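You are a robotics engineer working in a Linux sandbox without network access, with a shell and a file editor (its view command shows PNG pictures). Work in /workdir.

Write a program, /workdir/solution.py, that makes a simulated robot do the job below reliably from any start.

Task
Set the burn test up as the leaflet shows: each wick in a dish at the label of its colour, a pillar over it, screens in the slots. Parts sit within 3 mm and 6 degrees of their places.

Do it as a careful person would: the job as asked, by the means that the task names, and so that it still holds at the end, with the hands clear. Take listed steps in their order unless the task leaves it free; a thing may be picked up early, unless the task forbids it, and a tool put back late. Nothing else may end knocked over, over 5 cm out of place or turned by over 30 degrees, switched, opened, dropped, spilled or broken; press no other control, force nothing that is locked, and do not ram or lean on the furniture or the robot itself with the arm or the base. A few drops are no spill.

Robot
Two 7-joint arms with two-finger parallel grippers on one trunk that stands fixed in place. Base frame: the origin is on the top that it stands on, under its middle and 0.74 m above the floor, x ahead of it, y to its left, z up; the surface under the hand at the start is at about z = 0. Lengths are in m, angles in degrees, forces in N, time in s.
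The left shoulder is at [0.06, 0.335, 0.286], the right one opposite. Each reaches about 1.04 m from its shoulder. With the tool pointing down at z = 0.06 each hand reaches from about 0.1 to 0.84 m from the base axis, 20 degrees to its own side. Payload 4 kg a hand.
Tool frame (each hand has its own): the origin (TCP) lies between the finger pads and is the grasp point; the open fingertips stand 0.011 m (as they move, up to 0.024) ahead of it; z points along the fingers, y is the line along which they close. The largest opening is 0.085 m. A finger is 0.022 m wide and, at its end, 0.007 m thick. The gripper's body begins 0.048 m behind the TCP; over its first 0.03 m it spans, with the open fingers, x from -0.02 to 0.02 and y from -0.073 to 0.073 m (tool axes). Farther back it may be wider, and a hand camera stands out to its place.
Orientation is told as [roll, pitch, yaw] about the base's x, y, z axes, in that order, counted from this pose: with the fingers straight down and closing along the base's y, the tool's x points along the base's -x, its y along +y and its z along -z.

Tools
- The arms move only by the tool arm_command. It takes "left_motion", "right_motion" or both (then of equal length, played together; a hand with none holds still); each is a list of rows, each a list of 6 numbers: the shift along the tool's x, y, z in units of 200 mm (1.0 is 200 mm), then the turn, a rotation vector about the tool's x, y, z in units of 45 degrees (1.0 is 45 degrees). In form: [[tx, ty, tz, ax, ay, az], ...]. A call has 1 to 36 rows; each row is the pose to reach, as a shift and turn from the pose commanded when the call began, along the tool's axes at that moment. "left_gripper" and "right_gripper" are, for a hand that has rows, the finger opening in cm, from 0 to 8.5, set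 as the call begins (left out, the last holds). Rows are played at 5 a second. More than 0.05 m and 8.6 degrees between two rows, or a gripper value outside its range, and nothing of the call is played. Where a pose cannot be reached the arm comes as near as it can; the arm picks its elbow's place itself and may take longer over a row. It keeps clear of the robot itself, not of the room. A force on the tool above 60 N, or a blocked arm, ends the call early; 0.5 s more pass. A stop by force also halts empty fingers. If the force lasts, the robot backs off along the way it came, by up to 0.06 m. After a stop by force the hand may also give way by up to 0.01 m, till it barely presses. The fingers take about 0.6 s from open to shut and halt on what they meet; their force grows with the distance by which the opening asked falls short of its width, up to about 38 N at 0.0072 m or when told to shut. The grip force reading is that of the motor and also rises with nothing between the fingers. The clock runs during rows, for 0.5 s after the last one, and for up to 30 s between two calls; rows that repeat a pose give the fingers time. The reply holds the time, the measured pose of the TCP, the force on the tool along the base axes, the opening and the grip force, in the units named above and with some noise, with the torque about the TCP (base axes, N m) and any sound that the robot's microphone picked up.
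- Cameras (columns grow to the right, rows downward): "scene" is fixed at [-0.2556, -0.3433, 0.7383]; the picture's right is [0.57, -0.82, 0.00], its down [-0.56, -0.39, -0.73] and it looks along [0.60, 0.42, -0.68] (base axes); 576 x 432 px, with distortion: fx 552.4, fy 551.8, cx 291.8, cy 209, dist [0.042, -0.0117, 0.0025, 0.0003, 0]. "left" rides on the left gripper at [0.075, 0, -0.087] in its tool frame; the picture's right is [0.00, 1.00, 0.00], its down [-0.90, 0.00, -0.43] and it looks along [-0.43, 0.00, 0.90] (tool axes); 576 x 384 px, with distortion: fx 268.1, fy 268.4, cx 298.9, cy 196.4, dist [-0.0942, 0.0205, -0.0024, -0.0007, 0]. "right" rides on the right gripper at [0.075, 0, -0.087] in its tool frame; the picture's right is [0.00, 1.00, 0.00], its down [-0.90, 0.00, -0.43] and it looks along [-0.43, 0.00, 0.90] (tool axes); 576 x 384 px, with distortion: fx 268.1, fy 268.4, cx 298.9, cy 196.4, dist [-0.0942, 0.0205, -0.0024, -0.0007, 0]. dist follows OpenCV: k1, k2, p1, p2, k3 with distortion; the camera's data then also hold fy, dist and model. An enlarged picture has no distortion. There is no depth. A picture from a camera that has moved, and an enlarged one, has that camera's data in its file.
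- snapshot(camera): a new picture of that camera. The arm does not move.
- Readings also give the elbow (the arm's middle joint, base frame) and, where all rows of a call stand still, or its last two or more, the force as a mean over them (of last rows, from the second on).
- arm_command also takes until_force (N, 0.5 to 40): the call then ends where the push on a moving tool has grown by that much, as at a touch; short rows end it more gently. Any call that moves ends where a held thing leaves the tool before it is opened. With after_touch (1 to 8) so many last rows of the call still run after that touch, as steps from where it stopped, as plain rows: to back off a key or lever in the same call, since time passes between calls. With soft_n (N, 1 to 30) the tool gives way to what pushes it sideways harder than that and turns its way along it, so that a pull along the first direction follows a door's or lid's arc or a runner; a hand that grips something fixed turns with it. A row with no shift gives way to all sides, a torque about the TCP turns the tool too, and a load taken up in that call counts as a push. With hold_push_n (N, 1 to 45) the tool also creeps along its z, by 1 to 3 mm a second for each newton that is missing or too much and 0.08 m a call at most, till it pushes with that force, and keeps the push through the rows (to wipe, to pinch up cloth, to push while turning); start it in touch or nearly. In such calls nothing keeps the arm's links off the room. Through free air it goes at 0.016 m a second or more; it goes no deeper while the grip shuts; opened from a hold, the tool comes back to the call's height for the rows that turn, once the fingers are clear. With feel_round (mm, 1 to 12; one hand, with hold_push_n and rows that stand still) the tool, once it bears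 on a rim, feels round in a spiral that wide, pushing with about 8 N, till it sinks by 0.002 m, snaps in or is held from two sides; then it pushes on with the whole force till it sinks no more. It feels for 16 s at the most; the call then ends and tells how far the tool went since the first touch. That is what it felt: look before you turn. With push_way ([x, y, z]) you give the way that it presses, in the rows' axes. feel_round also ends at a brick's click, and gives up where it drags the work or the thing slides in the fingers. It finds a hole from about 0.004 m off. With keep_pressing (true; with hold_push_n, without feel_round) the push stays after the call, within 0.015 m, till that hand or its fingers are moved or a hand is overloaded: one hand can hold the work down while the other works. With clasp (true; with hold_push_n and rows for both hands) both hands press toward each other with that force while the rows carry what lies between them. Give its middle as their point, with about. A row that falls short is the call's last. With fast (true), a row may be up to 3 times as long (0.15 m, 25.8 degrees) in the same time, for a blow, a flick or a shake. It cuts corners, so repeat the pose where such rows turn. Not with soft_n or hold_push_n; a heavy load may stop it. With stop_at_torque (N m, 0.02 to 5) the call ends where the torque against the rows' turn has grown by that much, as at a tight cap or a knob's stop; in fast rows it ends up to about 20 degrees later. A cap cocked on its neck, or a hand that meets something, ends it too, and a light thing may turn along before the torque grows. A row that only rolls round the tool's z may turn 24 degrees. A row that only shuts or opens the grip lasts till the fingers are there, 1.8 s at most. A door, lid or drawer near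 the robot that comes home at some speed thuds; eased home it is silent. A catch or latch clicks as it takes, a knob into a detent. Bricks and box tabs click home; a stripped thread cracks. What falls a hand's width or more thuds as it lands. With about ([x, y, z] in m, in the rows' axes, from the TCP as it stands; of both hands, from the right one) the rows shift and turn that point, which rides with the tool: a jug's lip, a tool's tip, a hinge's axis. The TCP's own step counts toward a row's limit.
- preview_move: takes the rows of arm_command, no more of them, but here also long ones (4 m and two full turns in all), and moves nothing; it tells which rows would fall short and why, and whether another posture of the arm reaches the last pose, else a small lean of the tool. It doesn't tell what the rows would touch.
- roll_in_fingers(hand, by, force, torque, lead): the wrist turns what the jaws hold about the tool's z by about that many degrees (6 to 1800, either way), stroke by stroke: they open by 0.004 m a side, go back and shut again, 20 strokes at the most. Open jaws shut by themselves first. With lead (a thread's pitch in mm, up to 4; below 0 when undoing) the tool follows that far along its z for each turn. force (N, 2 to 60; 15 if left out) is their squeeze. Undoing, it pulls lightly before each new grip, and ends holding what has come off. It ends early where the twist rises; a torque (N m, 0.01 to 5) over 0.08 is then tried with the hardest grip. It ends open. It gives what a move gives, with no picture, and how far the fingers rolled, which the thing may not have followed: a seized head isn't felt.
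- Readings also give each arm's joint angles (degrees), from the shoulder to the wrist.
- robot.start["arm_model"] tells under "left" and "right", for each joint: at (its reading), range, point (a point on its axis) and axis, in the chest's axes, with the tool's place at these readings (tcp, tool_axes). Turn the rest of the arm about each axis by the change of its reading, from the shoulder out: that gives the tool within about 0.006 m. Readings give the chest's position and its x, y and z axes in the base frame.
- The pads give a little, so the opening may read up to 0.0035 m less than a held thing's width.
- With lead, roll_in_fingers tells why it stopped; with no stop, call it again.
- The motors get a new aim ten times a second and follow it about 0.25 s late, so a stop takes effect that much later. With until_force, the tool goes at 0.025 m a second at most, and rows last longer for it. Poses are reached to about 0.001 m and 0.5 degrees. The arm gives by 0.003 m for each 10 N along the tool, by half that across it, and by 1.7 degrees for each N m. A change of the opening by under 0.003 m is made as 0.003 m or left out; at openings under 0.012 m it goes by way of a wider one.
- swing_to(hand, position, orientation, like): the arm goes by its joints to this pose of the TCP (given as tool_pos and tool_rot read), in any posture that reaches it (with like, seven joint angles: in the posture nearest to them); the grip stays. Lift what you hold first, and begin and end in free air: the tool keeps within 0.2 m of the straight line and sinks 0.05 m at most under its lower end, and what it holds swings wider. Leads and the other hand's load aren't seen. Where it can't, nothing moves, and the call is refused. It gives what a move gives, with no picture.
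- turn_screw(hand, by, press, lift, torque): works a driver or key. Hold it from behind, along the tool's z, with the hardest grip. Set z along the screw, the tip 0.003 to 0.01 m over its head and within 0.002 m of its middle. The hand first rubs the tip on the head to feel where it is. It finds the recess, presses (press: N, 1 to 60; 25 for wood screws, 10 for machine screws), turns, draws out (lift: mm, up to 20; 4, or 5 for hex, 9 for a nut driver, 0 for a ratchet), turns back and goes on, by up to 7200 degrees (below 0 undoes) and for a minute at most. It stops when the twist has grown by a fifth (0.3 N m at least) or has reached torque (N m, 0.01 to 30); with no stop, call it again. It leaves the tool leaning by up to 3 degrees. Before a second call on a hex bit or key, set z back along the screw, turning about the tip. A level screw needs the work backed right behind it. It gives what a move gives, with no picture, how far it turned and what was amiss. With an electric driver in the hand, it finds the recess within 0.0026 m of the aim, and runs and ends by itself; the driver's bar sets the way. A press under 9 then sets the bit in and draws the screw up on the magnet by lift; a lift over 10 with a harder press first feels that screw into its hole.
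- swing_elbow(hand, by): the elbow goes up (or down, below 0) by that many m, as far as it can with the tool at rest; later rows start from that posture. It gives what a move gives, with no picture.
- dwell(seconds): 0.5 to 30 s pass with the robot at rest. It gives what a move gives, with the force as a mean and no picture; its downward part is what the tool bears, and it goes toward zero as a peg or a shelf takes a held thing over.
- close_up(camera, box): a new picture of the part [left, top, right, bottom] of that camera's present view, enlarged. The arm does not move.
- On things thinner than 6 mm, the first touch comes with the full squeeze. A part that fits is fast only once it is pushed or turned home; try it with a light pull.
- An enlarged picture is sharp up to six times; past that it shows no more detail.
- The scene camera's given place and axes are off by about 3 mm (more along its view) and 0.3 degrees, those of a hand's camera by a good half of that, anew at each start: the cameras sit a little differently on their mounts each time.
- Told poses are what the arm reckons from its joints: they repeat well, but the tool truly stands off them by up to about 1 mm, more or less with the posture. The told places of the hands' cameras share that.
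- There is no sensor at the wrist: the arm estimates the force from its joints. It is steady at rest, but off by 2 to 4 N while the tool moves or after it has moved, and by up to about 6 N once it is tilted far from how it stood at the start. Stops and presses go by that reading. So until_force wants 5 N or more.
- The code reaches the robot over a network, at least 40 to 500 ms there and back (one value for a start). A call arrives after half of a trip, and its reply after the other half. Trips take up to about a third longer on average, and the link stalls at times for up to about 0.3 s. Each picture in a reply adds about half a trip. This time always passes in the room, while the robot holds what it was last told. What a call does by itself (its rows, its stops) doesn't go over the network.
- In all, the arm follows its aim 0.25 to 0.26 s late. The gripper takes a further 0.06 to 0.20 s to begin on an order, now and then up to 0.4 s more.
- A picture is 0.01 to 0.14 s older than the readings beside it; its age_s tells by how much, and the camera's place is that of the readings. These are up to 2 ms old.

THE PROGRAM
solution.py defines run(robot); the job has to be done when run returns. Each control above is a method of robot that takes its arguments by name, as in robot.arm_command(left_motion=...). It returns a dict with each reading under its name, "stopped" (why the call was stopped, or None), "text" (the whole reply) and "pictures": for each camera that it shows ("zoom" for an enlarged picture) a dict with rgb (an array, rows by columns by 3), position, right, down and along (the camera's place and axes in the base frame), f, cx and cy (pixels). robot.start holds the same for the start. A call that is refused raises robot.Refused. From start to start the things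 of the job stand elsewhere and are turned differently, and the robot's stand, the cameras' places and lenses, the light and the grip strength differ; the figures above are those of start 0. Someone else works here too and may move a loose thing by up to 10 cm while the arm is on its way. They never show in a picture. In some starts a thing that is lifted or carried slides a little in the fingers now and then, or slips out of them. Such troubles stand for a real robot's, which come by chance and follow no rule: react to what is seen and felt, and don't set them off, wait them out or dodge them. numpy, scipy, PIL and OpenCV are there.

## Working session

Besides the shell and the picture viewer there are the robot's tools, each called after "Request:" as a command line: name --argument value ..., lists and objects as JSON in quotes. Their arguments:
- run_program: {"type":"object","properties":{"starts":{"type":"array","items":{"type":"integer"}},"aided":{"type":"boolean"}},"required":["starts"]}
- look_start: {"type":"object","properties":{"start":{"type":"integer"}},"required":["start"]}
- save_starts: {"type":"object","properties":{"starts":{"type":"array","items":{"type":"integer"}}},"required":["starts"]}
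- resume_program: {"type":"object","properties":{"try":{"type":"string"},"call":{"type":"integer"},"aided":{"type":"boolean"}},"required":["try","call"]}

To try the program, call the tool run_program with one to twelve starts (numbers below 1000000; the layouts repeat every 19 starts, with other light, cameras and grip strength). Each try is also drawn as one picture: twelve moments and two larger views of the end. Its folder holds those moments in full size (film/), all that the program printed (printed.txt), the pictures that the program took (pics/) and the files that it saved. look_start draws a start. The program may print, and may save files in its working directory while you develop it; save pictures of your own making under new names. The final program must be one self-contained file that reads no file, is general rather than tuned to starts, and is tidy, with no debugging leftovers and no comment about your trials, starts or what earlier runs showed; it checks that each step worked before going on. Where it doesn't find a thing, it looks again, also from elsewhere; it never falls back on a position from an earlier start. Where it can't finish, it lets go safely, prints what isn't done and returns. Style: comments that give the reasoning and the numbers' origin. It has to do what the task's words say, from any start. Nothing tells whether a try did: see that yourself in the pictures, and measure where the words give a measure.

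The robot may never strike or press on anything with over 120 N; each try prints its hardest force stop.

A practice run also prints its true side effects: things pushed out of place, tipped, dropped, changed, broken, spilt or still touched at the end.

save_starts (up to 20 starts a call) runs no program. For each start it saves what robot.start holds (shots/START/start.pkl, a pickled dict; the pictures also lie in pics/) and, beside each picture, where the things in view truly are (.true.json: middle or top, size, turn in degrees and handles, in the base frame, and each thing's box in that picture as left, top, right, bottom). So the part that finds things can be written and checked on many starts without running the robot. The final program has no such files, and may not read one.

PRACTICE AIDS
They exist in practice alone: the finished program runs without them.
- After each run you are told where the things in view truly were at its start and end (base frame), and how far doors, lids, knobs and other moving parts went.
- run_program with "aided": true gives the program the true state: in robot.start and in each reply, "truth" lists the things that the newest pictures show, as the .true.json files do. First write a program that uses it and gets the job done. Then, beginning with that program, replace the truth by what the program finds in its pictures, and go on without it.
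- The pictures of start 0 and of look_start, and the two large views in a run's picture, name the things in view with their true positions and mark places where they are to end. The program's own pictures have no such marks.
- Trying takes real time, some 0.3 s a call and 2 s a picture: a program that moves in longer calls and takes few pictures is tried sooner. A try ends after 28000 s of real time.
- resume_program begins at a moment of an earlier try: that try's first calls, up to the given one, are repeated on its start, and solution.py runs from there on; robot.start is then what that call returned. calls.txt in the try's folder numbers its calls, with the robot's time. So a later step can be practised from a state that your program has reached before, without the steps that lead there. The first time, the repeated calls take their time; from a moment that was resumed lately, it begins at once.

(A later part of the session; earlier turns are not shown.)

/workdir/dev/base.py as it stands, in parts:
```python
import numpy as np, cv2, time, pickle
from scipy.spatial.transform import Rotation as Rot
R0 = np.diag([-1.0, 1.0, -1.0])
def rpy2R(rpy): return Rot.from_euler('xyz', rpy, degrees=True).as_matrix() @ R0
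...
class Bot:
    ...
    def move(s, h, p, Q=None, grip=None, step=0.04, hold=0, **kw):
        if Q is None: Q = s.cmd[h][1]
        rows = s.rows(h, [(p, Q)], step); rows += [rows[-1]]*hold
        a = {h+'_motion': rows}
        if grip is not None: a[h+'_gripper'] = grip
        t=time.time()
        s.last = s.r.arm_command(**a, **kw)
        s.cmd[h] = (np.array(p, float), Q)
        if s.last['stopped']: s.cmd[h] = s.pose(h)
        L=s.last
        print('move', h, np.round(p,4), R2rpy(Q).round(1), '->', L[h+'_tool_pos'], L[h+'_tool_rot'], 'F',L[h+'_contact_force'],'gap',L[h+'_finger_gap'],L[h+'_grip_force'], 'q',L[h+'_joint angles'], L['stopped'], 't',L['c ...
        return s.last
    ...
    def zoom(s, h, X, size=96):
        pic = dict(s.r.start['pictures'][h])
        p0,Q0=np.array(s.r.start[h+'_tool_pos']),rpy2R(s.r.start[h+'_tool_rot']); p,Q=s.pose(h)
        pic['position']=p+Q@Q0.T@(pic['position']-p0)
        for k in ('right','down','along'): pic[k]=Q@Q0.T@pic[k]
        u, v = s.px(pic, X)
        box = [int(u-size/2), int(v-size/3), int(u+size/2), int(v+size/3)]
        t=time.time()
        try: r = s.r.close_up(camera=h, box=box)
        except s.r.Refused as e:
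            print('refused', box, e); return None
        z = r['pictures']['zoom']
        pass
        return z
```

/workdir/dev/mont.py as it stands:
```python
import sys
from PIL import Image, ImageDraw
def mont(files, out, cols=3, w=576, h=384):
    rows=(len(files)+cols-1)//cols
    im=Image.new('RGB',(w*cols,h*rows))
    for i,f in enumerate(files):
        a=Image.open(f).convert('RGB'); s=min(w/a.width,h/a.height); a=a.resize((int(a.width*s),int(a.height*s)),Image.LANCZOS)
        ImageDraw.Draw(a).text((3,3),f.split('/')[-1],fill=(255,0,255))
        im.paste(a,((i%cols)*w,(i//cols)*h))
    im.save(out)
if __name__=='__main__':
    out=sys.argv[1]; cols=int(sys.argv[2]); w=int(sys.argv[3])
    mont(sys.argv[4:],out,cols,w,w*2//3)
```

View /workdir/view/a.png

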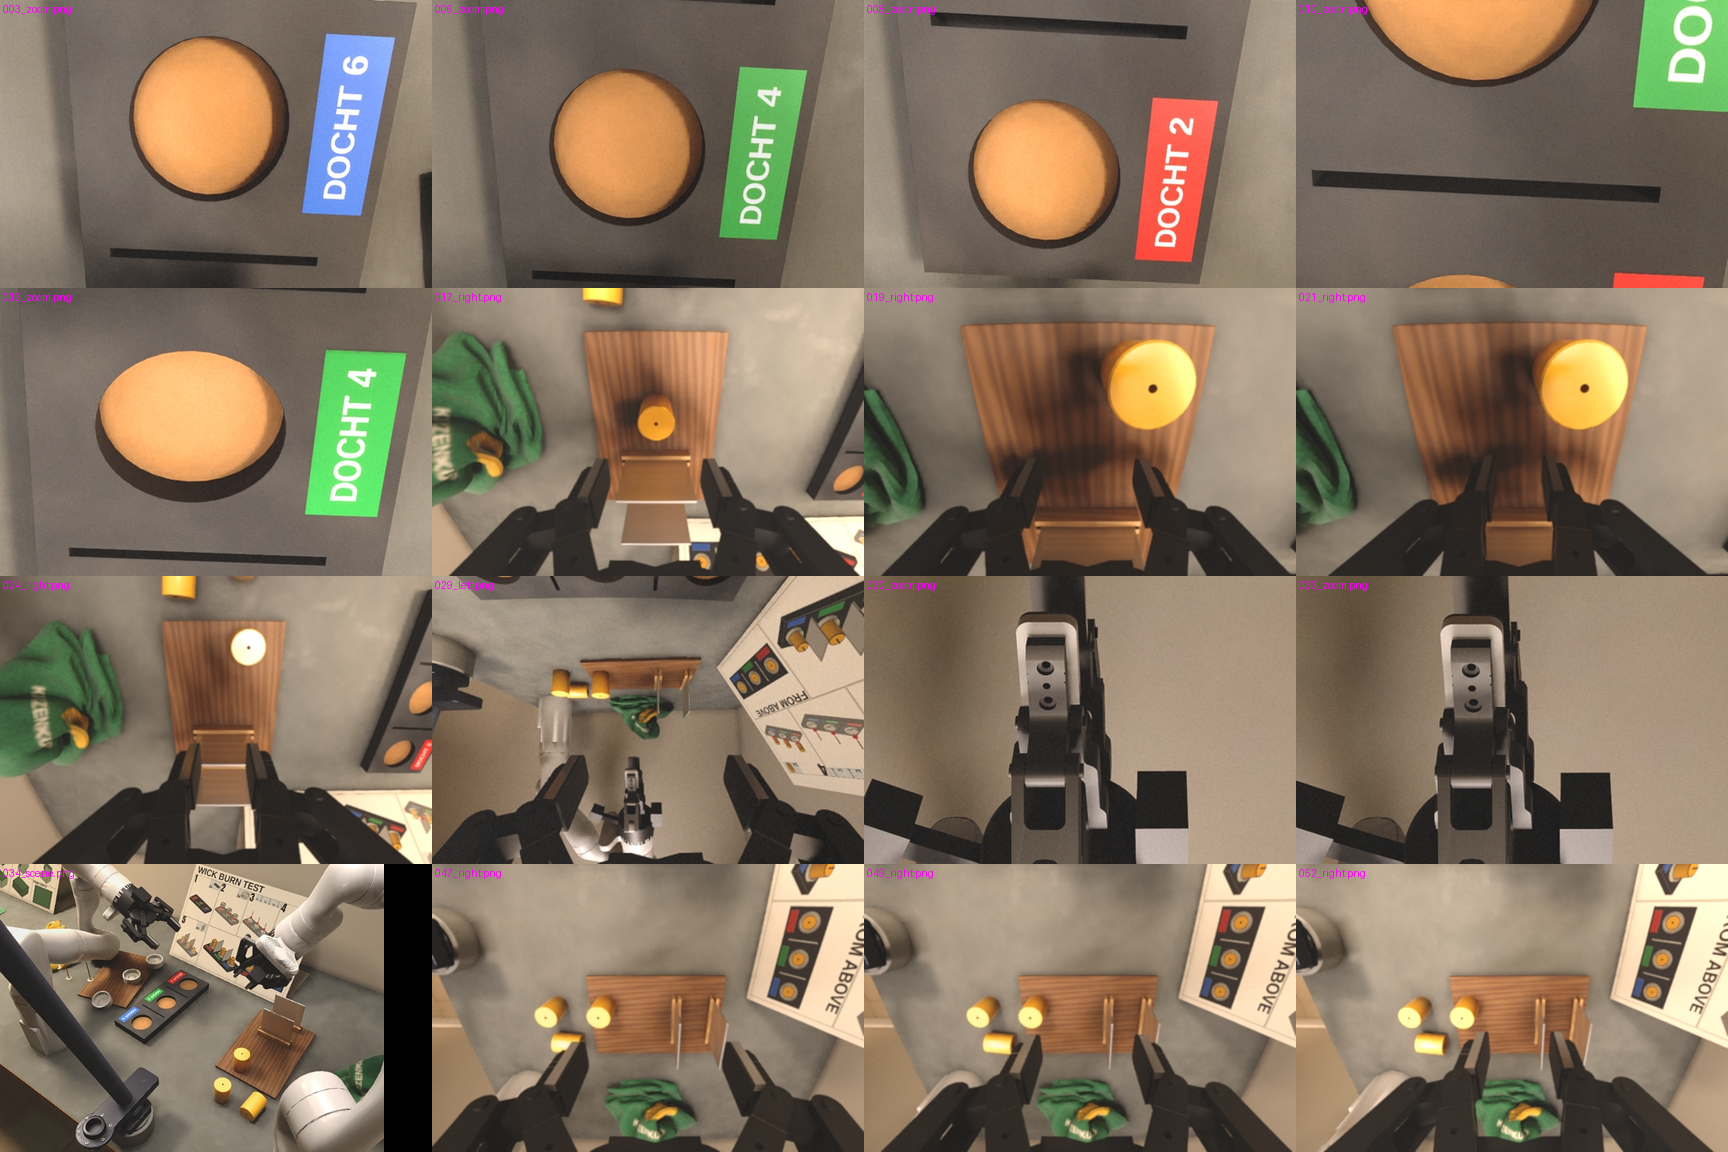

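View /workdir/runs/005_start0/film.png

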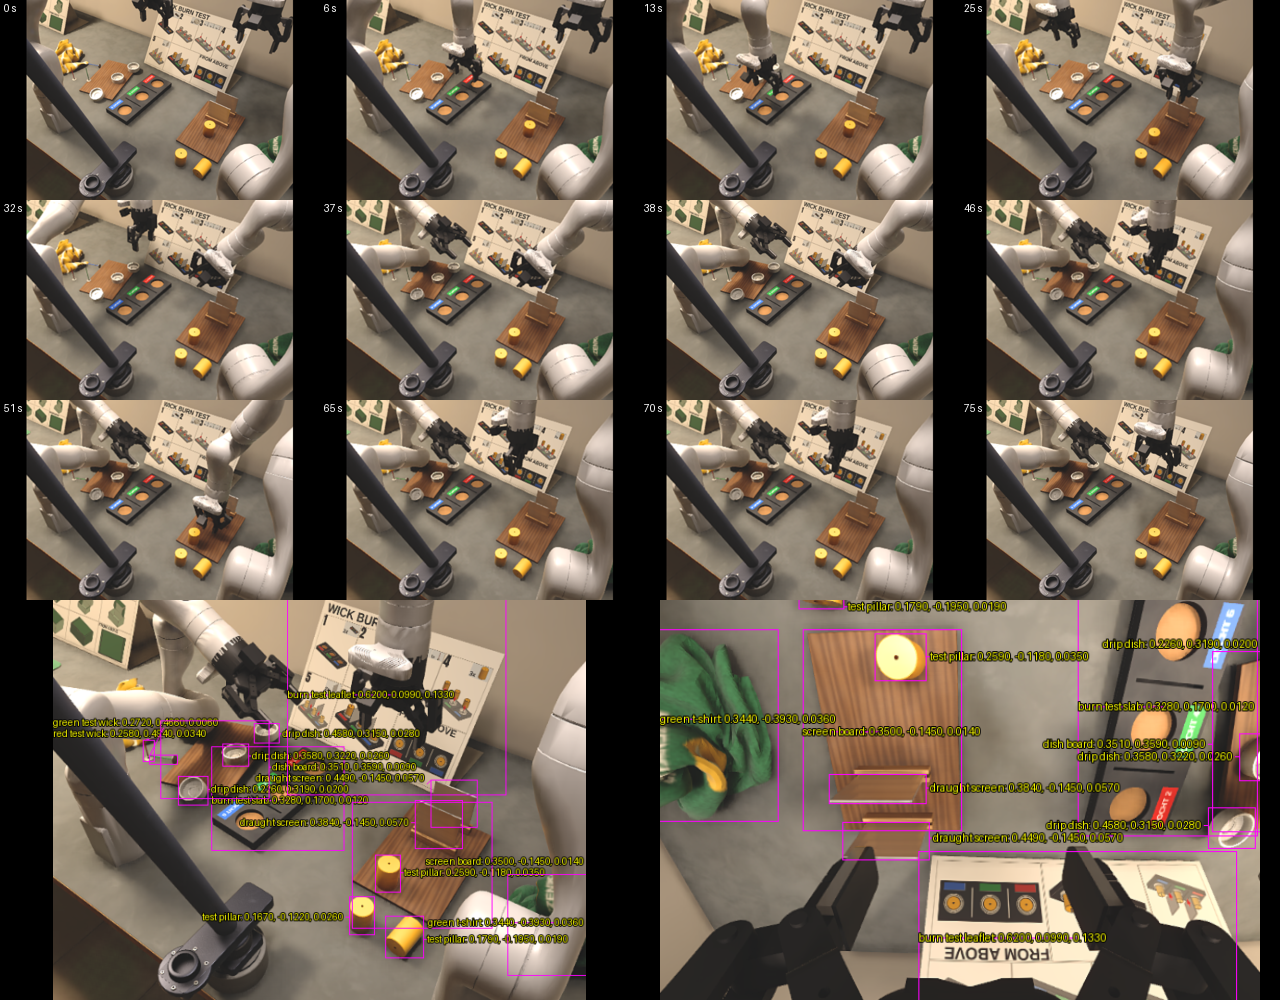

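```bash
cd /workdir; grep -o "stopped in row.*" runs/005_start0/printed.txt | cut -c1-300; cat > dev/kin0.py <<'EOF'
import numpy as np, pickle, re, sys
from scipy.spatial.transform import Rotation as Rot
exec(open('dev/base.py').read())
np.set_printoptions(suppress=True,linewidth=200,precision=3)
d=pickle.load(open('shots/0/start.pkl','rb'))
def rod(a,t):
    K=np.array([[0,-a[2],a[1]],[a[2],0,-a[0]],[-a[1],a[0],0]]); return np.eye(3)+np.sin(t)*K+(1-np.cos(t))*K@K
def fk(m,q):
    R=np.eye(3); t=np.array([0,0,0.2857]); P=[];A=[]
    for i in range(7):
        a=np.array(m['axis'][i]); a=a/np.linalg.norm(a); p=np.array(m['point'][i])
        P.append(R@p+t);A.append(R@a)
        Ri=rod(a,np.radians(q[i]-m['at'][i])); t=t+R@(p-Ri@p); R=R@Ri
    return R@m['tcp']+t, R@np.array(m['tool_axes']).T, np.array(P),np.array(A)
if __name__=='__main__':
  for h in ('left','right'):
    m=d['arm_model'][h]
    p,R,P,A=fk(m,[0]*7); print(h,p,R,P,A,sep='\n')
  def track(m,q,p1,R1,w,n=10):
    p0,R0_,_,_=fk(m,q); rv=Rot.from_matrix(R1@R0_.T).as_rotvec(); q=np.array(q,float)
    for k in range(1,n+1):
        pt=p0+(p1-p0)*k/n; Rt=Rot.from_rotvec(rv*k/n).as_matrix()@R0_
        for it in range(3):
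            p,R,P,A=fk(m,q); J=np.vstack([np.cross(A,p-P).T,A.T])
            e=np.r_[pt-p,Rot.from_matrix(Rt@R.T).as_rotvec()]
            q+=np.degrees(w*(np.linalg.pinv(J*w)@e))
    return q
  for run in ('004','005'):
    q={h:np.array(d[h+'_joint angles']) for h in ('left','right')}
    for l in open(f'runs/{run}_start0/printed.txt'):
        if not l.startswith('move'): continue
        h=l.split()[1]; br=re.findall(r'\[([^\]]*)\]',l)
        f=lambda s:np.array([float(x) for x in s.replace(',',' ').split()])
        p1,r1,q1=f(br[2]),f(br[3]),f(br[5])
        m=d['arm_model'][h]
        pf,Rf,_,_=fk(m,q1)
        qq=track(m,q[h],pf,Rf,np.ones(7))
        print(h,p1,r1.round(),'fkerr',((pf-p1)*1000).round(1),'dq',(qq-q1).round(1))
        q[h]=q1
EOF
python3 dev/kin0.py | head -100
```

```text
stopped in row 6 (right hand): the arm was blocked (upper arm on something outside); the commanded pose is now the measured one t 28.1 [] 1.7
stopped in row 9 (left hand): the arm was blocked (upper arm on something outside); the commanded pose is now the measured one t 35.1 [] 4.1
left
[0.06  0.329 1.33 ]
[[-1.  0.  0.]
 [-0. -1. -0.]
 [ 0. -0.  1.]]
[[0.06  0.33  0.157]
 [0.06  0.335 0.286]
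 [0.06  0.342 0.496]
 [0.06  0.335 0.706]
 [0.06  0.329 0.915]
 [0.06  0.329 1.021]
 [0.06  0.329 1.188]]
[[ 0.  0. -1.]
 [-0.  1.  0.]
 [-0. -0.  1.]
 [-0.  1.  0.]
 [-0. -0.  1.]
 [ 0.  1.  0.]
 [ 0. -0.  1.]]
right
[ 0.06  -0.329  1.33 ]
[[-1.  0.  0.]
 [-0. -1. -0.]
 [ 0. -0.  1.]]
[[ 0.06  -0.33   0.157]
 [ 0.06  -0.335  0.286]
 [ 0.06  -0.342  0.496]
 [ 0.06  -0.335  0.706]
 [ 0.06  -0.329  0.915]
 [ 0.06  -0.329  1.021]
 [ 0.06  -0.329  1.188]]
[[ 0.  0.  1.]
 [-0.  1.  0.]
 [ 0. -0. -1.]
 [-0.  1.  0.]
 [ 0.  0. -1.]
 [-0.  1. -0.]
 [-0.  0. -1.]]
left [0.4 0.1 0.3] [ -0. -50.   0.] fkerr [-0.  -0.4 -0.2] dq [-0.5  0.1 -0.5 -0.   0.   0.1 -0. ]
left [0.33 0.17 0.12] [-0.  0.  0.] fkerr [ 0.1 -0.1  0.2] dq [-2.   0.9 -2.9 -0.1  2.1  0.7 -2.2]
left [0.36  0.323 0.1  ] [-0.  0.  0.] fkerr [-0.2 -0.  -0. ] dq [ 0.5 -0.2  0.7  0.  -0.5 -0.2  0.6]
left [0.42  0.323 0.1  ] [-0.  0.  0.] fkerr [ 0.4 -0.   0.3] dq [ 0.2 -0.1  0.2  0.  -0.2 -0.1  0.2]
left [0.283 0.426 0.12 ] [-0.  0.  0.] fkerr [ 0.1 -0.1 -0. ] dq [ 4.5 -2.1  6.3  0.1 -4.5 -1.3  5.2]
left [0.38  0.495 0.1  ] [-0.  0.  0.] fkerr [0.3 0.  0.1] dq [ 5.  -3.9  8.7  0.2 -7.2 -4.   7.1]
right [ 0.33  -0.145  0.16 ] [0. 0. 0.] fkerr [0.3 0.1 0.2] dq [-0.1  0.1 -0.1 -0.   0.1  0.  -0.1]
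right [ 0.4   -0.145  0.161] [-0.  0. 90.] fkerr [ 0.1 -0.3 -0.2] dq [ -1.4 -20.2  21.2  -0.  -14.5 -22.9  14.9]
right [ 0.241 -0.145  0.16 ] [ 0.  0. -0.] fkerr [-0.3  0.3  0.1] dq [ 0.2  1.  -0.8  0.   0.7  0.9 -1.1]
right [ 0.24  -0.195  0.159] [ 0.  0. -0.] fkerr [ 0.2 -0.   0.2] dq [-0.2 -0.5  0.3 -0.  -0.3 -0.5  0.5]
right [ 0.202 -0.195  0.103] [ 0. -0. -0.] fkerr [-0.2 -0.7 -0.1] dq [ 0.   0.2 -0.2  0.   0.1  0.3 -0.3]
left [0.403 0.17  0.16 ] [0. 0. 0.] fkerr [ 0.1 -0.5  0.1] dq [ 0.3 -0.1  0.4  0.  -0.3 -0.1  0.3]
left [0.278 0.17  0.101] [0. 0. 0.] fkerr [ 0.1 -0.1 -0.1] dq [ 0.6 -0.1  0.8  0.  -0.6 -0.1  0.6]
left [0.368 0.171 0.1  ] [0. 0. 0.] fkerr [ 0.1 -0.2  0. ] dq [-0.7  0.2 -1.  -0.   0.8  0.2 -0.8]
left [0.458 0.17  0.1  ] [0. 0. 0.] fkerr [ 0.1  0.  -0. ] dq [ 0.4 -0.1  0.6  0.  -0.5 -0.1  0.4]
left [0.4  0.17 0.12] [ 0. -0.  0.] fkerr [-0.5  0.3 -0.5] dq [ 0.3 -0.1  0.4  0.  -0.3 -0.1  0.3]
left [0.25 0.17 0.12] [0. 0. 0.] fkerr [-0.3  0.2 -0.1] dq [-0.7  0.1 -0.8 -0.   0.5  0.1 -0.5]
left [0.35  0.35  0.201] [0. 0. 0.] fkerr [-0.2  0.1 -0.2] dq [12.7 -1.7 14.6  0.3 -3.4 -0.3  3.9]
right [ 0.318 -0.145  0.16 ] [0. 0. 0.] fkerr [-0.3 -0.2 -0.1] dq [-0.  0. -0. -0.  0.  0. -0.]
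right [ 0.318 -0.145  0.055] [0. 0. 0.] fkerr [0.1 0.6 0.1] dq [ 0. -0.  0.  0. -0. -0.  0.]
right [ 0.318 -0.145  0.055] [0. 0. 0.] fkerr [-0.1  0.6  0.1] dq [ 0.  0. -0. -0. -0.  0. -0.]
right [ 0.317 -0.145  0.2  ] [ 0. -0.  0.] fkerr [ 0.5 -0.   0.2] dq [ 0.  -0.   0.1  0.  -0.  -0.   0. ]
right [ 0.332 -0.072  0.224] [32. -2.  1.] fkerr [0.  0.4 0.3] dq [-0.1  1.8 -1.8 -0.   4.5  0.5 -4.6]
left [0.4   0.2   0.221] [  0.   0. -90.] fkerr [-0.1  0.1 -0.3] dq [ -3.2 -47.7  55.6  -0.1 -38.6 -47.1  47.2]
left [0.369 0.185 0.208] [  3. -55. -91.] fkerr [ 0.1  0.1 -0.5] dq [-24.1  -8.2  32.1  -0.8  -2.7 -28.5  12.6]
left [0.362 0.179 0.218] [  3. -60. -92.] fkerr [ 0.1  0.1 -0.2] dq [-0.7 -0.   0.9 -0.   0.  -0.7  0.3]
right [ 0.35  -0.05   0.251] [0. 0. 0.] fkerr [-0.1  0.3 -0.2] dq [ 0.2 -0.1  0.3  0.  -0.2 -0.1  0.2]
left [0.362 0.183 0.193] [  3. -54. -92.] fkerr [-0.1  0.7 -1.2] dq [-0.1 -0.   0.1 -0.   0.  -0.1  0.1]
right [ 0.35  -0.05   0.251] [  0.   0. -90.] fkerr [ 0.2 -0.  -0.2] dq [-0.2  0.  -0.2 -0.   0.1  0.  -0.1]
right [ 0.318 -0.145  0.2  ] [ 0. -0. -0.] fkerr [-0.3 -0.4 -0.4] dq [ 0.1 -0.   0.1  0.  -0.1 -0.   0.1]
right [ 0.318 -0.145  0.056] [ 0.  0. -0.] fkerr [-0.4 -0.6 -0.3] dq [ 0.2 -0.1  0.2  0.  -0.2 -0.1  0.2]
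right [ 0.318 -0.145  0.055] [-0. -0. -0.] fkerr [-0.4  0.1 -0.2] dq [ 0. -0.  0.  0. -0. -0.  0.]
right [ 0.317 -0.145  0.2  ] [-0. -0. -0.] fkerr [-0.  -0.1 -0.2] dq [ 0.3 -0.2  0.4  0.  -0.2 -0.1  0.3]
right [ 0.35  -0.051  0.25 ] [  0.   0. -90.] fkerr [-0.5  0.1 -0.2] dq [-0.  0. -0. -0.  0.  0. -0.]
right [ 0.349 -0.051  0.25 ] [  0.   0. -90.] fkerr [-0.4  0.1 -0.3] dq [ 0.  0.  0. -0.  0.  0. -0.]
right [ 0.349 -0.051  0.251] [  0.   0. -90.] fkerr [ 0.  -0.2 -0.3] dq [ 0. -0.  0.  0. -0. -0.  0.]
right [ 0.35  -0.051  0.25 ] [  0.   0. -90.] fkerr [ 0.4  0.5 -0.3] dq [ 0. -0.  0.  0. -0. -0.  0.]
right [ 0.349 -0.051  0.25 ] [  0.   0. -90.] fkerr [-0.   0.1 -0.4] dq [-0.  0. -0. -0.  0.  0. -0.]
right [ 0.35 -0.05  0.25] [  0.   0. -90.] fkerr [-0.3  0.4 -0.1] dq [ 0. -0.  0.  0. -0. -0.  0.]
right [ 0.35  -0.051  0.25 ] [ 0. -0.  0.] fkerr [-0.4  0.8 -0.3] dq [-0.1  0.1 -0.1 -0.   0.1  0.  -0.1]
```

```bash
cd /workdir && cat >> dev/base.py <<'EOF'
    def fk(s,h,q):
        m=s.r.start['arm_model'][h]
        R=np.eye(3); t=np.array([0,0,0.2858]); P=[];A=[]
        for i in range(7):
            a=np.array(m['axis'][i]); a=a/np.linalg.norm(a); p=np.array(m['point'][i])
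            P.append(R@p+t);A.append(R@a)
            Ri=Rot.from_rotvec(a*np.radians(q[i]-m['at'][i])).as_matrix(); t=t+R@(p-Ri@p); R=R@Ri
        return R@m['tcp']+t, R@np.array(m['tool_axes']).T, np.array(P),np.array(A)
    def ik(s,h,p,Q):
        sg=1 if h=='left' else -1
        w=np.array(p)-0.3095*Q[:,2]-[0.06,0.33*sg,0.2858]
        az=np.arctan2(w[1],w[0]); d=np.linalg.norm(w); a,b=0.4208,0.3143
        q4=np.arccos(np.clip((d*d-a*a-b*b)/(2*a*b),-1,1))
        q2=np.arctan2(np.hypot(w[0],w[1]),w[2])-np.arctan2(b*np.sin(q4),a+b*np.cos(q4))
        M=Rot.from_euler('ZY',[az,q2+q4]).as_matrix().T@Q@np.diag([-1,-1,1])
        e=Rot.from_matrix(M).as_euler('ZYZ')
        out=[]
        for e5,e6,e7 in (e,(e[0]+np.pi,-e[1],e[2]+np.pi)):
            q=np.degrees([-az*sg,q2,0,q4,e5*sg,e6,e7*sg]); q=(q+180)%360-180; out.append(q)
        out.sort(key=lambda q:abs(q[4])+1000*(abs(q[6])>170)); q=out[0]
        for it in range(5):
            pp,R,P,A=s.fk(h,q); J=np.vstack([np.cross(A,pp-P).T,A.T])
            q=q+np.degrees(np.linalg.pinv(J)@np.r_[p-pp,Rot.from_matrix(Q@R.T).as_rotvec()])
        return q
    def swing(s,h,p,rpy):
        Q=rpy2R(rpy); q=s.ik(h,np.array(p),Q); t=time.time(); c=s.last['clock']
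        try: s.last=L=s.r.swing_to(hand=h,position=[float(x) for x in p],orientation=[float(x) for x in rpy],like=[float(x) for x in q])
        except s.r.Refused as e:
            print('swing refused',h,p,rpy,q.round(),e); return
        s.cmd[h]=(np.array(p,float),Q)
        print('swing',h,p,rpy,'->',L[h+'_tool_pos'],L[h+'_tool_rot'],'like',q.round(1),'dq',(L[h+'_joint angles']-q).round(1),L['stopped'],round(L['clock']-c,1),round(time.time()-t,1))
EOF
python3 - <<'EOF'
s=open('/workdir/dev/base.py').read()
s=s.replace("""        box = [int(u-size/2)""","""        u=np.clip(u,size/2,576-size/2); v=np.clip(v,size/3,384-size/3)
        box = [int(u-size/2)""")
s=s.replace("import numpy as np, cv2, time, pickle","import numpy as np, cv2, time, pickle\nnp.set_printoptions(suppress=True,linewidth=200)")
open('/workdir/dev/base.py','w').write(s)
EOF
cat > dev/ex1.py <<'EOF'
def run(robot):
    b = Bot(robot)
    b.swing('left',[0.35,0.33,0.30],[0,0,60])
    b.swing('right',[0.35,-0.2,0.30],[0,0,-90])
    b.swing('right',[0.24,-0.2,0.20],[0,0,-180])
    b.zoom('right',[0.205,-0.198,0.02],100)
    b.swing('right',[0.27,-0.2,0.16],[0,-15,-180])
    b.zoom('right',[0.205,-0.198,0.02],80)
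    b.swing('right',[0.35,-0.12,0.22],[0,0,-90])
    b.swing('left',[0.35,0.12,0.25],[0,-45,-90+360])
    b.swing('left',[0.35,0.12,0.35],[0,0,180])
    b.swing('left',[0.35,0.12,0.30],[0,100,90])
    robot.snapshot(camera='left')
    b.swing('left',[0.35,0.12,0.22],[0,70,90])
    robot.snapshot(camera='left')
    for g in (8.5,5.5,2,0):
        b.move('right', [0.35,-0.12,0.22], rpy2R([0,0,-90]),hold=3,grip=g)
        b.zoom('left',[0.35,-0.12,0.27],220)
    b.move('right', [0.35,-0.12,0.22], rpy2R([0,0,-90]),hold=3,grip=8.5)
    b.swing('right',[0.35,-0.12,0.22],[0,0,-180])
    b.zoom('left',[0.35,-0.12,0.27],220)
    b.zoom('left',[0.35,-0.12,0.35],350)
EOF
cat dev/base.py dev/ex1.py > solution.py
python3 - <<'EOF'
import pickle
exec(open('/workdir/dev/base.py').read())
class R: start=pickle.load(open('/workdir/shots/0/start.pkl','rb'))
b=Bot(R)
for h,p,r in [('left',[0.35,0.33,0.30],[0,0,60]),('right',[0.35,-0.2,0.30],[0,0,-90]),('right',[0.24,-0.2,0.20],[0,0,-180]),('right',[0.27,-0.2,0.16],[0,-15,-180]),('left',[0.35,0.12,0.25],[0,-45,270]),('left',[0.35,0.12,0.30],[0,100,90]),('left',[0.35,0.12,0.22],[0,70,90])]:
    q=b.ik(h,np.array(p),rpy2R(r)); pp,RR,P,A=b.fk(h,q); print(h,p,r,q.round(1),pp.round(3),'z',RR[:,2].round(2),'x',RR[:,0].round(2),P[3].round(2),P[5].round(2))
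EOF
```

```text
left [0.35, 0.33, 0.3] [0, 0, 60] [ -0.1  -1.2   0.1 109.2   0.   72.  120.3] [0.35 0.33 0.3 ] z [ 0. -0. -1.] x [-0.5  -0.87  0.  ] [0.05 0.34 0.71] [0.35 0.33 0.61]
right [0.35, -0.2, 0.3] [0, 0, -90] [ 24.    2.5   0.1 105.4  -0.   72.1  66.1] [ 0.35 -0.2   0.3 ] z [-0. -0. -1.] x [-0.  1.  0.] [ 0.08 -0.33  0.71] [ 0.35 -0.2   0.61]
right [0.24, -0.2, 0.2] [0, 0, -180] [ 35.7  -3.2   0.2 131.9   0.   51.3 -35.5] [ 0.24 -0.2   0.2 ] z [-0.  0. -1.] x [1. 0. 0.] [ 0.04 -0.35  0.71] [ 0.24 -0.2   0.51]
right [0.27, -0.2, 0.16] [0, -15, -180] [ 24.   14.8   0.1 123.2  -7.3  56.  -19.1] [ 0.27 -0.2   0.16] z [-0.26  0.   -0.97] x [ 0.97  0.   -0.26] [ 0.16 -0.29  0.69] [ 0.35 -0.2   0.46]
left [0.35, 0.12, 0.25] [0, -45, 270] [ -1.9  10.5   0.1 126.8 -54.8  59.8 -51.7] [0.35 0.12 0.25] z [-0.   -0.71 -0.71] x [ 0.    0.71 -0.71] [0.14 0.34 0.7 ] [0.35 0.34 0.47]
left [0.35, 0.12, 0.3] [0, 100, 90] [-18.2  49.3   0.1 133.2 108.7 -99.3   2.4] [0.35 0.12 0.3 ] z [ 0.   -0.98  0.17] x [0.   0.17 0.98] [0.36 0.43 0.56] [0.35 0.42 0.25]
left [0.35, 0.12, 0.22] [0, 70, 90] [-15.7  34.3   0.1 134.  -70.5  73.6 168.2] [0.35 0.12 0.22] z [ 0.   -0.94 -0.34] x [-0.   -0.34  0.94] [0.29 0.4  0.63] [0.35 0.41 0.33]
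```

```bash
cd /workdir && cat > dev/ex1.py <<'EOF'
def run(robot):
    b = Bot(robot)
    b.swing('left',[0.35,0.33,0.30],[0,0,60])
    b.swing('right',[0.35,-0.2,0.30],[0,0,-90])
    b.swing('right',[0.24,-0.2,0.20],[0,0,-180])
    b.zoom('right',[0.205,-0.198,0.02],100)
    b.swing('right',[0.27,-0.2,0.16],[0,-15,-180])
    b.zoom('right',[0.205,-0.198,0.02],80)
    b.swing('right',[0.35,-0.12,0.22],[0,0,-90])
    b.swing('left',[0.35,0.25,0.33],[0,0,180])
    b.swing('left',[0.35,0.12,0.30],[0,-60,-90])
    robot.snapshot(camera='left')
    for g in (8.5,5.5,2,0):
        b.move('right', [0.35,-0.12,0.22], rpy2R([0,0,-90]),hold=3,grip=g)
        b.zoom('left',[0.35,-0.12,0.26],200)
    b.move('right', [0.35,-0.12,0.22], rpy2R([0,0,-90]),hold=3,grip=8.5)
    b.swing('right',[0.35,-0.12,0.22],[0,0,-180])
    b.zoom('left',[0.35,-0.12,0.26],200)
    b.zoom('left',[0.35,-0.12,0.33],300)
    b.swing('right',[0.25,-0.2,0.25],[0,0,-180])
    b.zoom('right',[0.03,0,0.05],250)
    robot.snapshot(camera='right')
    b.swing('left',[0.3,0.1,0.25],[0,-50,180])
    robot.snapshot(camera='left')
    for p,r in (([0.071,-0.081,0.04],[0,0,-90]),([0.071,-0.081,0.04],[0,0,-180]),([0.071,-0.081,0.04],[0,-20,-180]),([0.071,-0.081,0.04],[0,-20,-225]),([0.106,-0.014,0.04],[0,0,-180]),([0.106,-0.014,0.04],[0,-20,-180])):
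        rows=b.rows('right',[(np.array(p)+[0.1,-0.05,0.15],rpy2R(r)),(p,rpy2R(r))],0.05,8.5)
        print(p,r,len(rows),robot.preview_move(right_motion=rows[:36]))
EOF
cat dev/base.py dev/ex1.py > solution.py
```

```text
(no output)
```

Request:
run_program --starts '[0]'

```text
start 0: the program ran to its end; ended at 59 s after 33 calls; force stops 0; side effects: none; picture: runs/006_start0/film.png
truly, at the start (base frame, m): burn test slab middle [0.328, 0.17, 0.012], turned 177.0 degrees; drip dish middle [0.231, 0.321, 0.018], turned 84.0 degrees; red test wick middle [0.258, 0.494, 0.034], turned -123.0 degrees; test pillar middle [0.167, -0.122, 0.026], turned 101.0 degrees; drip dish middle [0.358, 0.323, 0.019], turned -77.0 degrees; green test wick middle [0.283, 0.426, 0.043], turned 118.0 degrees; test pillar middle [0.179, -0.195, 0.019], turned 84.0 degrees; drip dish middle [0.458, 0.316, 0.019], turned 89.0 degrees; blue test wick middle [0.378, 0.495, 0.008], turned 17.0 degrees; test pillar middle [0.318, -0.145, 0.035], turned -90.0 degrees; draught screen middle [0.384, -0.145, 0.057], turned -90.0 degrees; draught screen middle [0.449, -0.145, 0.057], turned -90.0 degrees; burn test leaflet middle [0.62, 0.099, 0.133], turned -92.0 degrees; screen board middle [0.35, -0.145, 0.014], turned -90.0 degrees; dish board middle [0.349, 0.362, 0.005], turned -77.0 degrees; green t-shirt middle [0.344, -0.393, 0.036], its own corners (two of the hem, then the upper outer ends) [[0.264, -0.39, 0.003], [0.34, -0.371, 0.002], [0.362, -0.493, 0.001], [0.285, -0.322, 0.003]], the middle of its top edge [0.438, -0.446, 0.002], 18% lying open
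truly, at the end (base frame, m): burn test slab middle [0.328, 0.17, 0.012], turned 177.0 degrees; drip dish middle [0.231, 0.321, 0.018], turned 84.0 degrees; red test wick middle [0.258, 0.494, 0.034], turned -123.0 degrees; test pillar middle [0.167, -0.122, 0.026], turned 101.0 degrees; drip dish middle [0.358, 0.323, 0.019], turned -77.0 degrees; green test wick middle [0.283, 0.426, 0.043], turned 118.0 degrees; test pillar middle [0.179, -0.195, 0.019], turned 84.0 degrees; drip dish middle [0.458, 0.316, 0.019], turned 89.0 degrees; blue test wick middle [0.378, 0.495, 0.008], turned 17.0 degrees; test pillar middle [0.318, -0.145, 0.035], turned -90.0 degrees; draught screen middle [0.384, -0.145, 0.057], turned -90.0 degrees; draught screen middle [0.449, -0.145, 0.057], turned -90.0 degrees; screen board middle [0.35, -0.145, 0.014], turned -90.0 degrees; green t-shirt middle [0.344, -0.393, 0.036], its own corners (two of the hem, then the upper outer ends) [[0.264, -0.39, 0.003], [0.34, -0.371, 0.002], [0.362, -0.493, 0.001], [0.285, -0.322, 0.003]], the middle of its top edge [0.438, -0.446, 0.002], 18% lying open; burn test leaflet middle [0.62, 0.099, 0.133], turned -92.0 degrees; dish board middle [0.349, 0.362, 0.005], turned -77.0 degrees
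.0 q [33.1, 12.7, -3.0, 109.3, 0.7, 58.0, 53.3] None t 36.6 [] 1.1
move right [ 0.35 -0.12  0.22] [  0.   0. -90.] -> [0.3499, -0.1202, 0.22] [-0.1, 0.0, -90.2] F [-0.8, 0.6, 0.9] gap 0.02 0.1 q [33.1, 12.7, -3.1, 109.3, 0.7, 58.0, 53.3] None t 39.0 [] 1.1
move right [ 0.35 -0.12  0.22] [  0.   0. -90.] -> [0.3499, -0.1202, 0.22] [-0.1, 0.0, -90.2] F [-0.8, 0.5, 0.8] gap 0.0 28.3 q [33.1, 12.7, -3.0, 109.3, 0.7, 58.0, 53.3] None t 41.6 [] 1.5
move right [ 0.35 -0.12  0.22] [  0.   0. -90.] -> [0.3499, -0.1203, 0.2199] [-0.1, 0.0, -90.2] F [-0.9, 0.6, 0.8] gap 0.0851 0.1 q [33.1, 12.8, -3.1, 109.3, 0.7, 58.0, 53.3] None t 44.2 [] 1.3
swing right [0.35, -0.12, 0.22] [0, 0, -180] -> [0.3497, -0.1205, 0.2199] [0.0, -0.2, -180.0] like [ 35.7  12.6   0.1 109.5  -0.   57.9 -35.7] dq [ 0.5  0.   0.6 -0.  -0.4  0.1  0.5] None 5.5 3.0
swing right [0.25, -0.2, 0.25] [0, 0, -180] -> [0.2494, -0.2001, 0.2501] [-0.1, -0.1, -180.0] like [ 34.3  -6.7   0.2 124.    0.   62.7 -34.1] dq [ 0.  -0.1  0.2  0.1 -0.1  0.   0.2] None 2.7 1.1
swing left [0.3, 0.1, 0.25] [0, -50, 180] -> [0.3005, 0.0998, 0.2501] [0.3, -49.9, 179.8] like [ 25.6  38.6   0.   83.2 -20.  104.4 -22.3] dq [-0.6  0.  -1.  -0.   0.3 -0.3 -0.3] None 3.9 1.8
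[0.071, -0.081, 0.04] [0, 0, -90] 15 {'stopped': None, 'text': 'every row is in reach', 'every row is in reach': '', 'pictures': {}}
[0.071, -0.081, 0.04] [0, 0, -180] 7 {'stopped': None, 'text': 'every row is in reach', 'every row is in reach': '', 'pictures': {}}
[0.071, -0.081, 0.04] [0, -20, -180] 7 {'stopped': None, 'text': 'every row is in reach', 'every row is in reach': '', 'pictures': {}}
[0.071, -0.081, 0.04] [0, -20, -225] 10 {'stopped': None, 'text': 'right hand would fall short: row 8, 9, 10 (row 8: joint 4 at its end (1 is at the shoulder); short by 0.009 m and 0.0 degrees; no clear posture reaches the last pose from here; it does with the tool turned by [-11.0, -11.0, 0.0] degrees about the base axes)', 'right hand would fall short': 'row 8, 9, 10 (row 8: joint 4 at its end (1 is at the shoulder); short by 0.009 m and 0.0 degrees; no clear posture reaches the last pose from here; it does with the tool turned by [-11.0, -11.0, 0.0] degrees about the base axes)', 'pictures': {}}
[0.106, -0.014, 0.04] [0, 0, -180] 8 {'stopped': None, 'text': 'every row is in reach', 'every row is in reach': '', 'pictures': {}}
[0.106, -0.014, 0.04] [0, -20, -180] 8 {'stopped': None, 'text': 'every row is in reach', 'every row is in reach': '', 'pictures': {}}
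```

```bash
cd /workdir; grep ^swing runs/006_start0/printed.txt | cut -c1-250; ls runs/006_start0/pics/*.png | tail -n +4 > /tmp/l; python3 dev/mont.py view/a.png 3 576 $(head -12 /tmp/l)
```

```text
swing left [0.35, 0.33, 0.3] [0, 0, 60] -> [0.3496, 0.3301, 0.2999] [-0.1, -0.1, 60.1] like [ -0.1  -1.2   0.1 109.2   0.   72.  120.3] dq [-5.9  0.  -5.7  0.  -0.1 -0.1  0. ] None 2.4 1.4
swing right [0.35, -0.2, 0.3] [0, 0, -90] -> [0.35, -0.2002, 0.3001] [-0.2, 0.1, -89.8] like [ 24.    2.5   0.1 105.4  -0.   72.1  66.1] dq [-5.5  0.3 -5.6 -0.3  0.1  0.2 -0. ] None 4.6 2.6
swing right [0.24, -0.2, 0.2] [0, 0, -180] -> [0.2401, -0.2004, 0.1996] [0.0, -0.1, -179.9] like [ 35.7  -3.2   0.2 131.9   0.   51.3 -35.5] dq [-0.3  0.1  0.   0.  -0.1  0.1  0.4] None 6.0 3.7
swing right [0.27, -0.2, 0.16] [0, -15, -180] -> [0.27, -0.2002, 0.1597] [0.0, -15.0, 179.9] like [ 24.   14.8   0.1 123.2  -7.3  56.  -19.1] dq [-0.6  0.1 -0.7 -0.   0.2 -0.1 -0.2] None 2.2 1.1
swing right [0.35, -0.12, 0.22] [0, 0, -90] -> [0.3499, -0.1202, 0.22] [-0.1, 0.0, -90.2] like [ 35.7  12.6   0.1 109.5  -0.   57.9  54.3] dq [-2.6  0.2 -3.2 -0.2  0.7  0.1 -1. ] None 5.1 2.8
swing left [0.35, 0.25, 0.33] [0, 0, 180] -> [0.3502, 0.2501, 0.3295] [0.2, 0.1, 179.9] like [ 15.3  -0.9   0.1 103.2   0.   77.7 -15.2] dq [-14.5   0.4 -14.   -0.3  -0.3  -0.2   0.7] None 7.8 4.3
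swing left [0.35, 0.12, 0.3] [0, -60, -90] -> [0.3496, 0.1198, 0.3] [0.0, -59.9, -90.0] like [-11.5  12.9   0.1 127.2 -61.9  74.2 -40.8] dq [-1.6 -0.  -2.  -0.   0.3 -0.5 -0.3] None 4.0 2.3
swing right [0.35, -0.12, 0.22] [0, 0, -180] -> [0.3497, -0.1205, 0.2199] [0.0, -0.2, -180.0] like [ 35.7  12.6   0.1 109.5  -0.   57.9 -35.7] dq [ 0.5  0.   0.6 -0.  -0.4  0.1  0.5] None 5.5 3.0
swing right [0.25, -0.2, 0.25] [0, 0, -180] -> [0.2494, -0.2001, 0.2501] [-0.1, -0.1, -180.0] like [ 34.3  -6.7   0.2 124.    0.   62.7 -34.1] dq [ 0.  -0.1  0.2  0.1 -0.1  0.   0.2] None 2.7 1.1
swing left [0.3, 0.1, 0.25] [0, -50, 180] -> [0.3005, 0.0998, 0.2501] [0.3, -49.9, 179.8] like [ 25.6  38.6   0.   83.2 -20.  104.4 -22.3] dq [-0.6  0.  -1.  -0.   0.3 -0.3 -0.3] None 3.9 1.8
```

View /workdir/view/a.png

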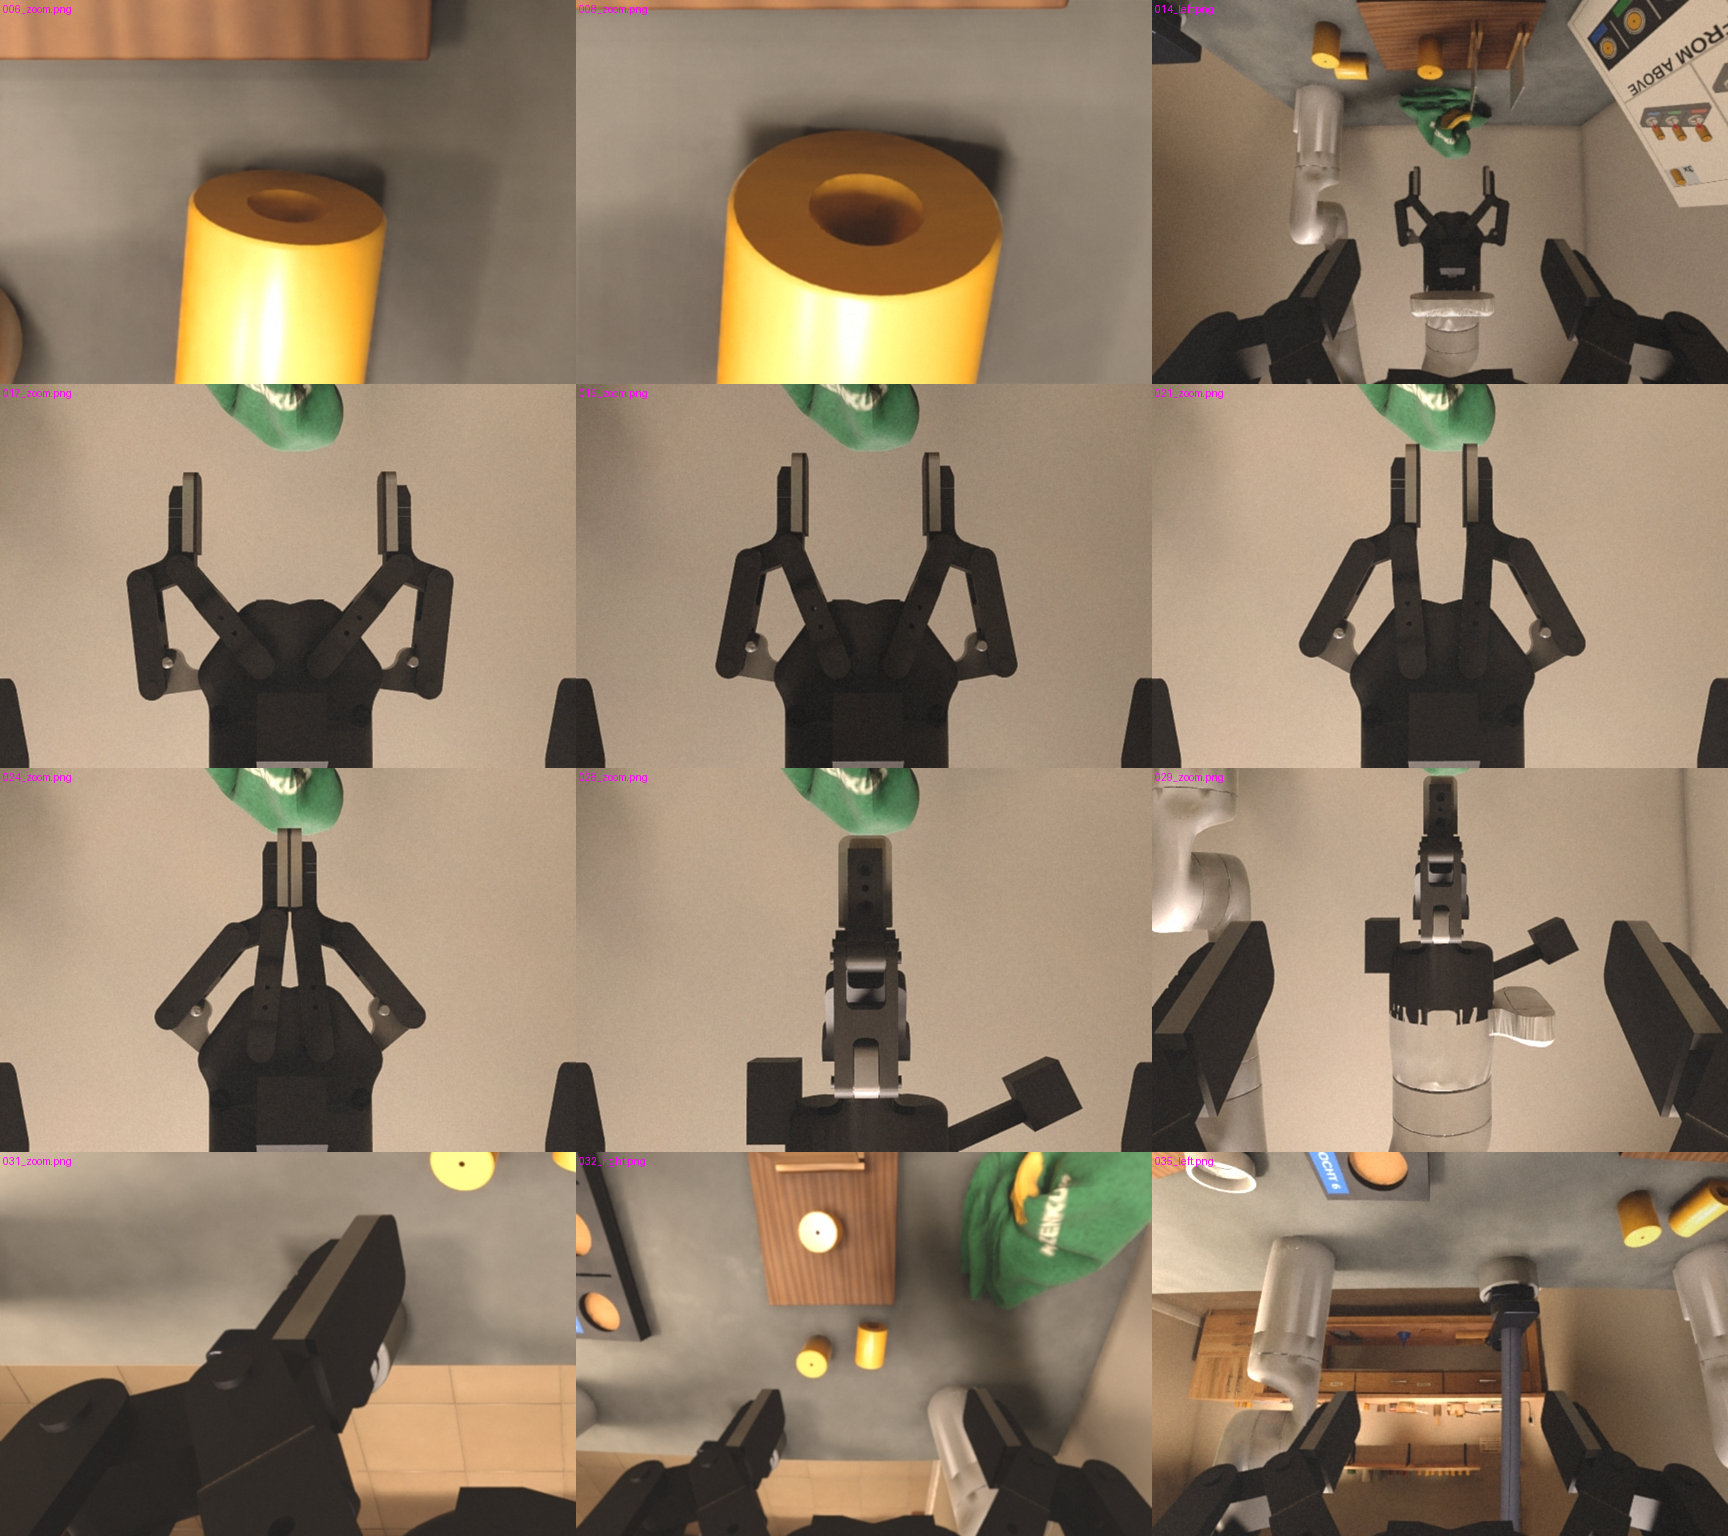

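```bash
cd /workdir; cat > dev/meas.py <<'EOF'
import numpy as np, cv2, json
from PIL import Image
np.set_printoptions(suppress=True,linewidth=200,precision=4)
def load(f):
    p=json.load(open(f+'.json')); p={k:(np.array(v) if isinstance(v,list) else v) for k,v in p.items()}; p['rgb']=np.array(Image.open(f+'.png').convert('RGB')); return p
def proj(p,X):
    d=np.asarray(X)-p['position']; z=d@p['along']; x=d@p['right']/z; y=d@p['down']/z
    if 'dist' in p:
        k=p['dist']; r2=x*x+y*y; f=1+k[0]*r2+k[1]*r2*r2
        x,y=x*f+2*k[2]*x*y+k[3]*(r2+2*x*x), y*f+k[2]*(r2+2*y*y)+2*k[3]*x*y
    return np.stack([p['f']*x+p['cx'],p.get('fy',p['f'])*y+p['cy']],-1)
def rect(p,o,ex,ey,rx,ry,res,grid=0.01):
    a=np.arange(rx[0],rx[1],res); b=np.arange(ry[1],ry[0],-res)
    X=np.array(o)+a[None,:,None]*np.array(ex)+b[:,None,None]*np.array(ey)
    uv=proj(p,X).astype(np.float32); im=cv2.remap(p['rgb'],uv[...,0],uv[...,1],cv2.INTER_CUBIC)
    if grid:
        ov=im.copy()
        for g in np.arange(np.ceil(rx[0]/grid),rx[1]/grid):
            c=int(round((g*grid-rx[0])/res)); cv2.line(ov,(c,0),(c,len(b)),(0,255,255),1); cv2.putText(im,'%d'%round(g*grid*1000),(c+1,12),0,0.35,(255,0,255)); cv2.putText(ov,'%d'%round(g*grid*1000),(c+1,12),0,0.35,(255,0,255))
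        for g in np.arange(np.ceil(ry[0]/grid),ry[1]/grid):
            c=int(round((ry[1]-g*grid)/res)); cv2.line(ov,(0,c),(len(a),c),(0,255,255),1); cv2.putText(im,'%d'%round(g*grid*1000),(1,c-1),0,0.35,(255,0,255));cv2.putText(ov,'%d'%round(g*grid*1000),(1,c-1),0,0.35,(255,0,255))
        im=cv2.addWeighted(im,0.7,ov,0.3,0)
    return im
def save(f,im): Image.fromarray(im).save('/workdir/view/'+f)
EOF
python3 - <<'EOF'
exec(open('/workdir/dev/meas.py').read())
ims=[]
for n in ('017','019','021','024'):
    p=load(f'runs/006_start0/pics/{n}_zoom'); ims.append(rect(p,[0.35,-0.12+0.008,0.22],[1,0,0],[0,0,1],(-0.085,0.085),(-0.035,0.115),0.0003))
p=load('runs/006_start0/pics/028_zoom'); ims.append(rect(p,[0.35,-0.12,0.22],[1,0,0],[0,0,1],(-0.07,0.1),(-0.035,0.115),0.0003))
p=load('runs/006_start0/pics/029_zoom'); ims.append(rect(p,[0.35,-0.12,0.22],[1,0,0],[0,0,1],(-0.17,0.17),(-0.03,0.27),0.0006,0.02))
ims=[i[:499,:566] for i in ims]
save('a.png',np.vstack([np.hstack(ims[:3]),np.hstack(ims[3:])]))
t=np.radians(177.0); ex=np.array([np.cos(t),np.sin(t),0]); ey=np.array([-np.sin(t),np.cos(t),0])
ims=[]
for n,c in (('008',-0.09),('006',0),('003',0.09)):
    p=load(f'runs/005_start0/pics/{n}_zoom'); ims.append(rect(p,[0.328,0.17,0.024],ex,ey,(c-0.056,c+0.056),(-0.06,0.06),0.0002))
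save('b.png',np.hstack(ims))
EOF
```

```text
(no output)
```

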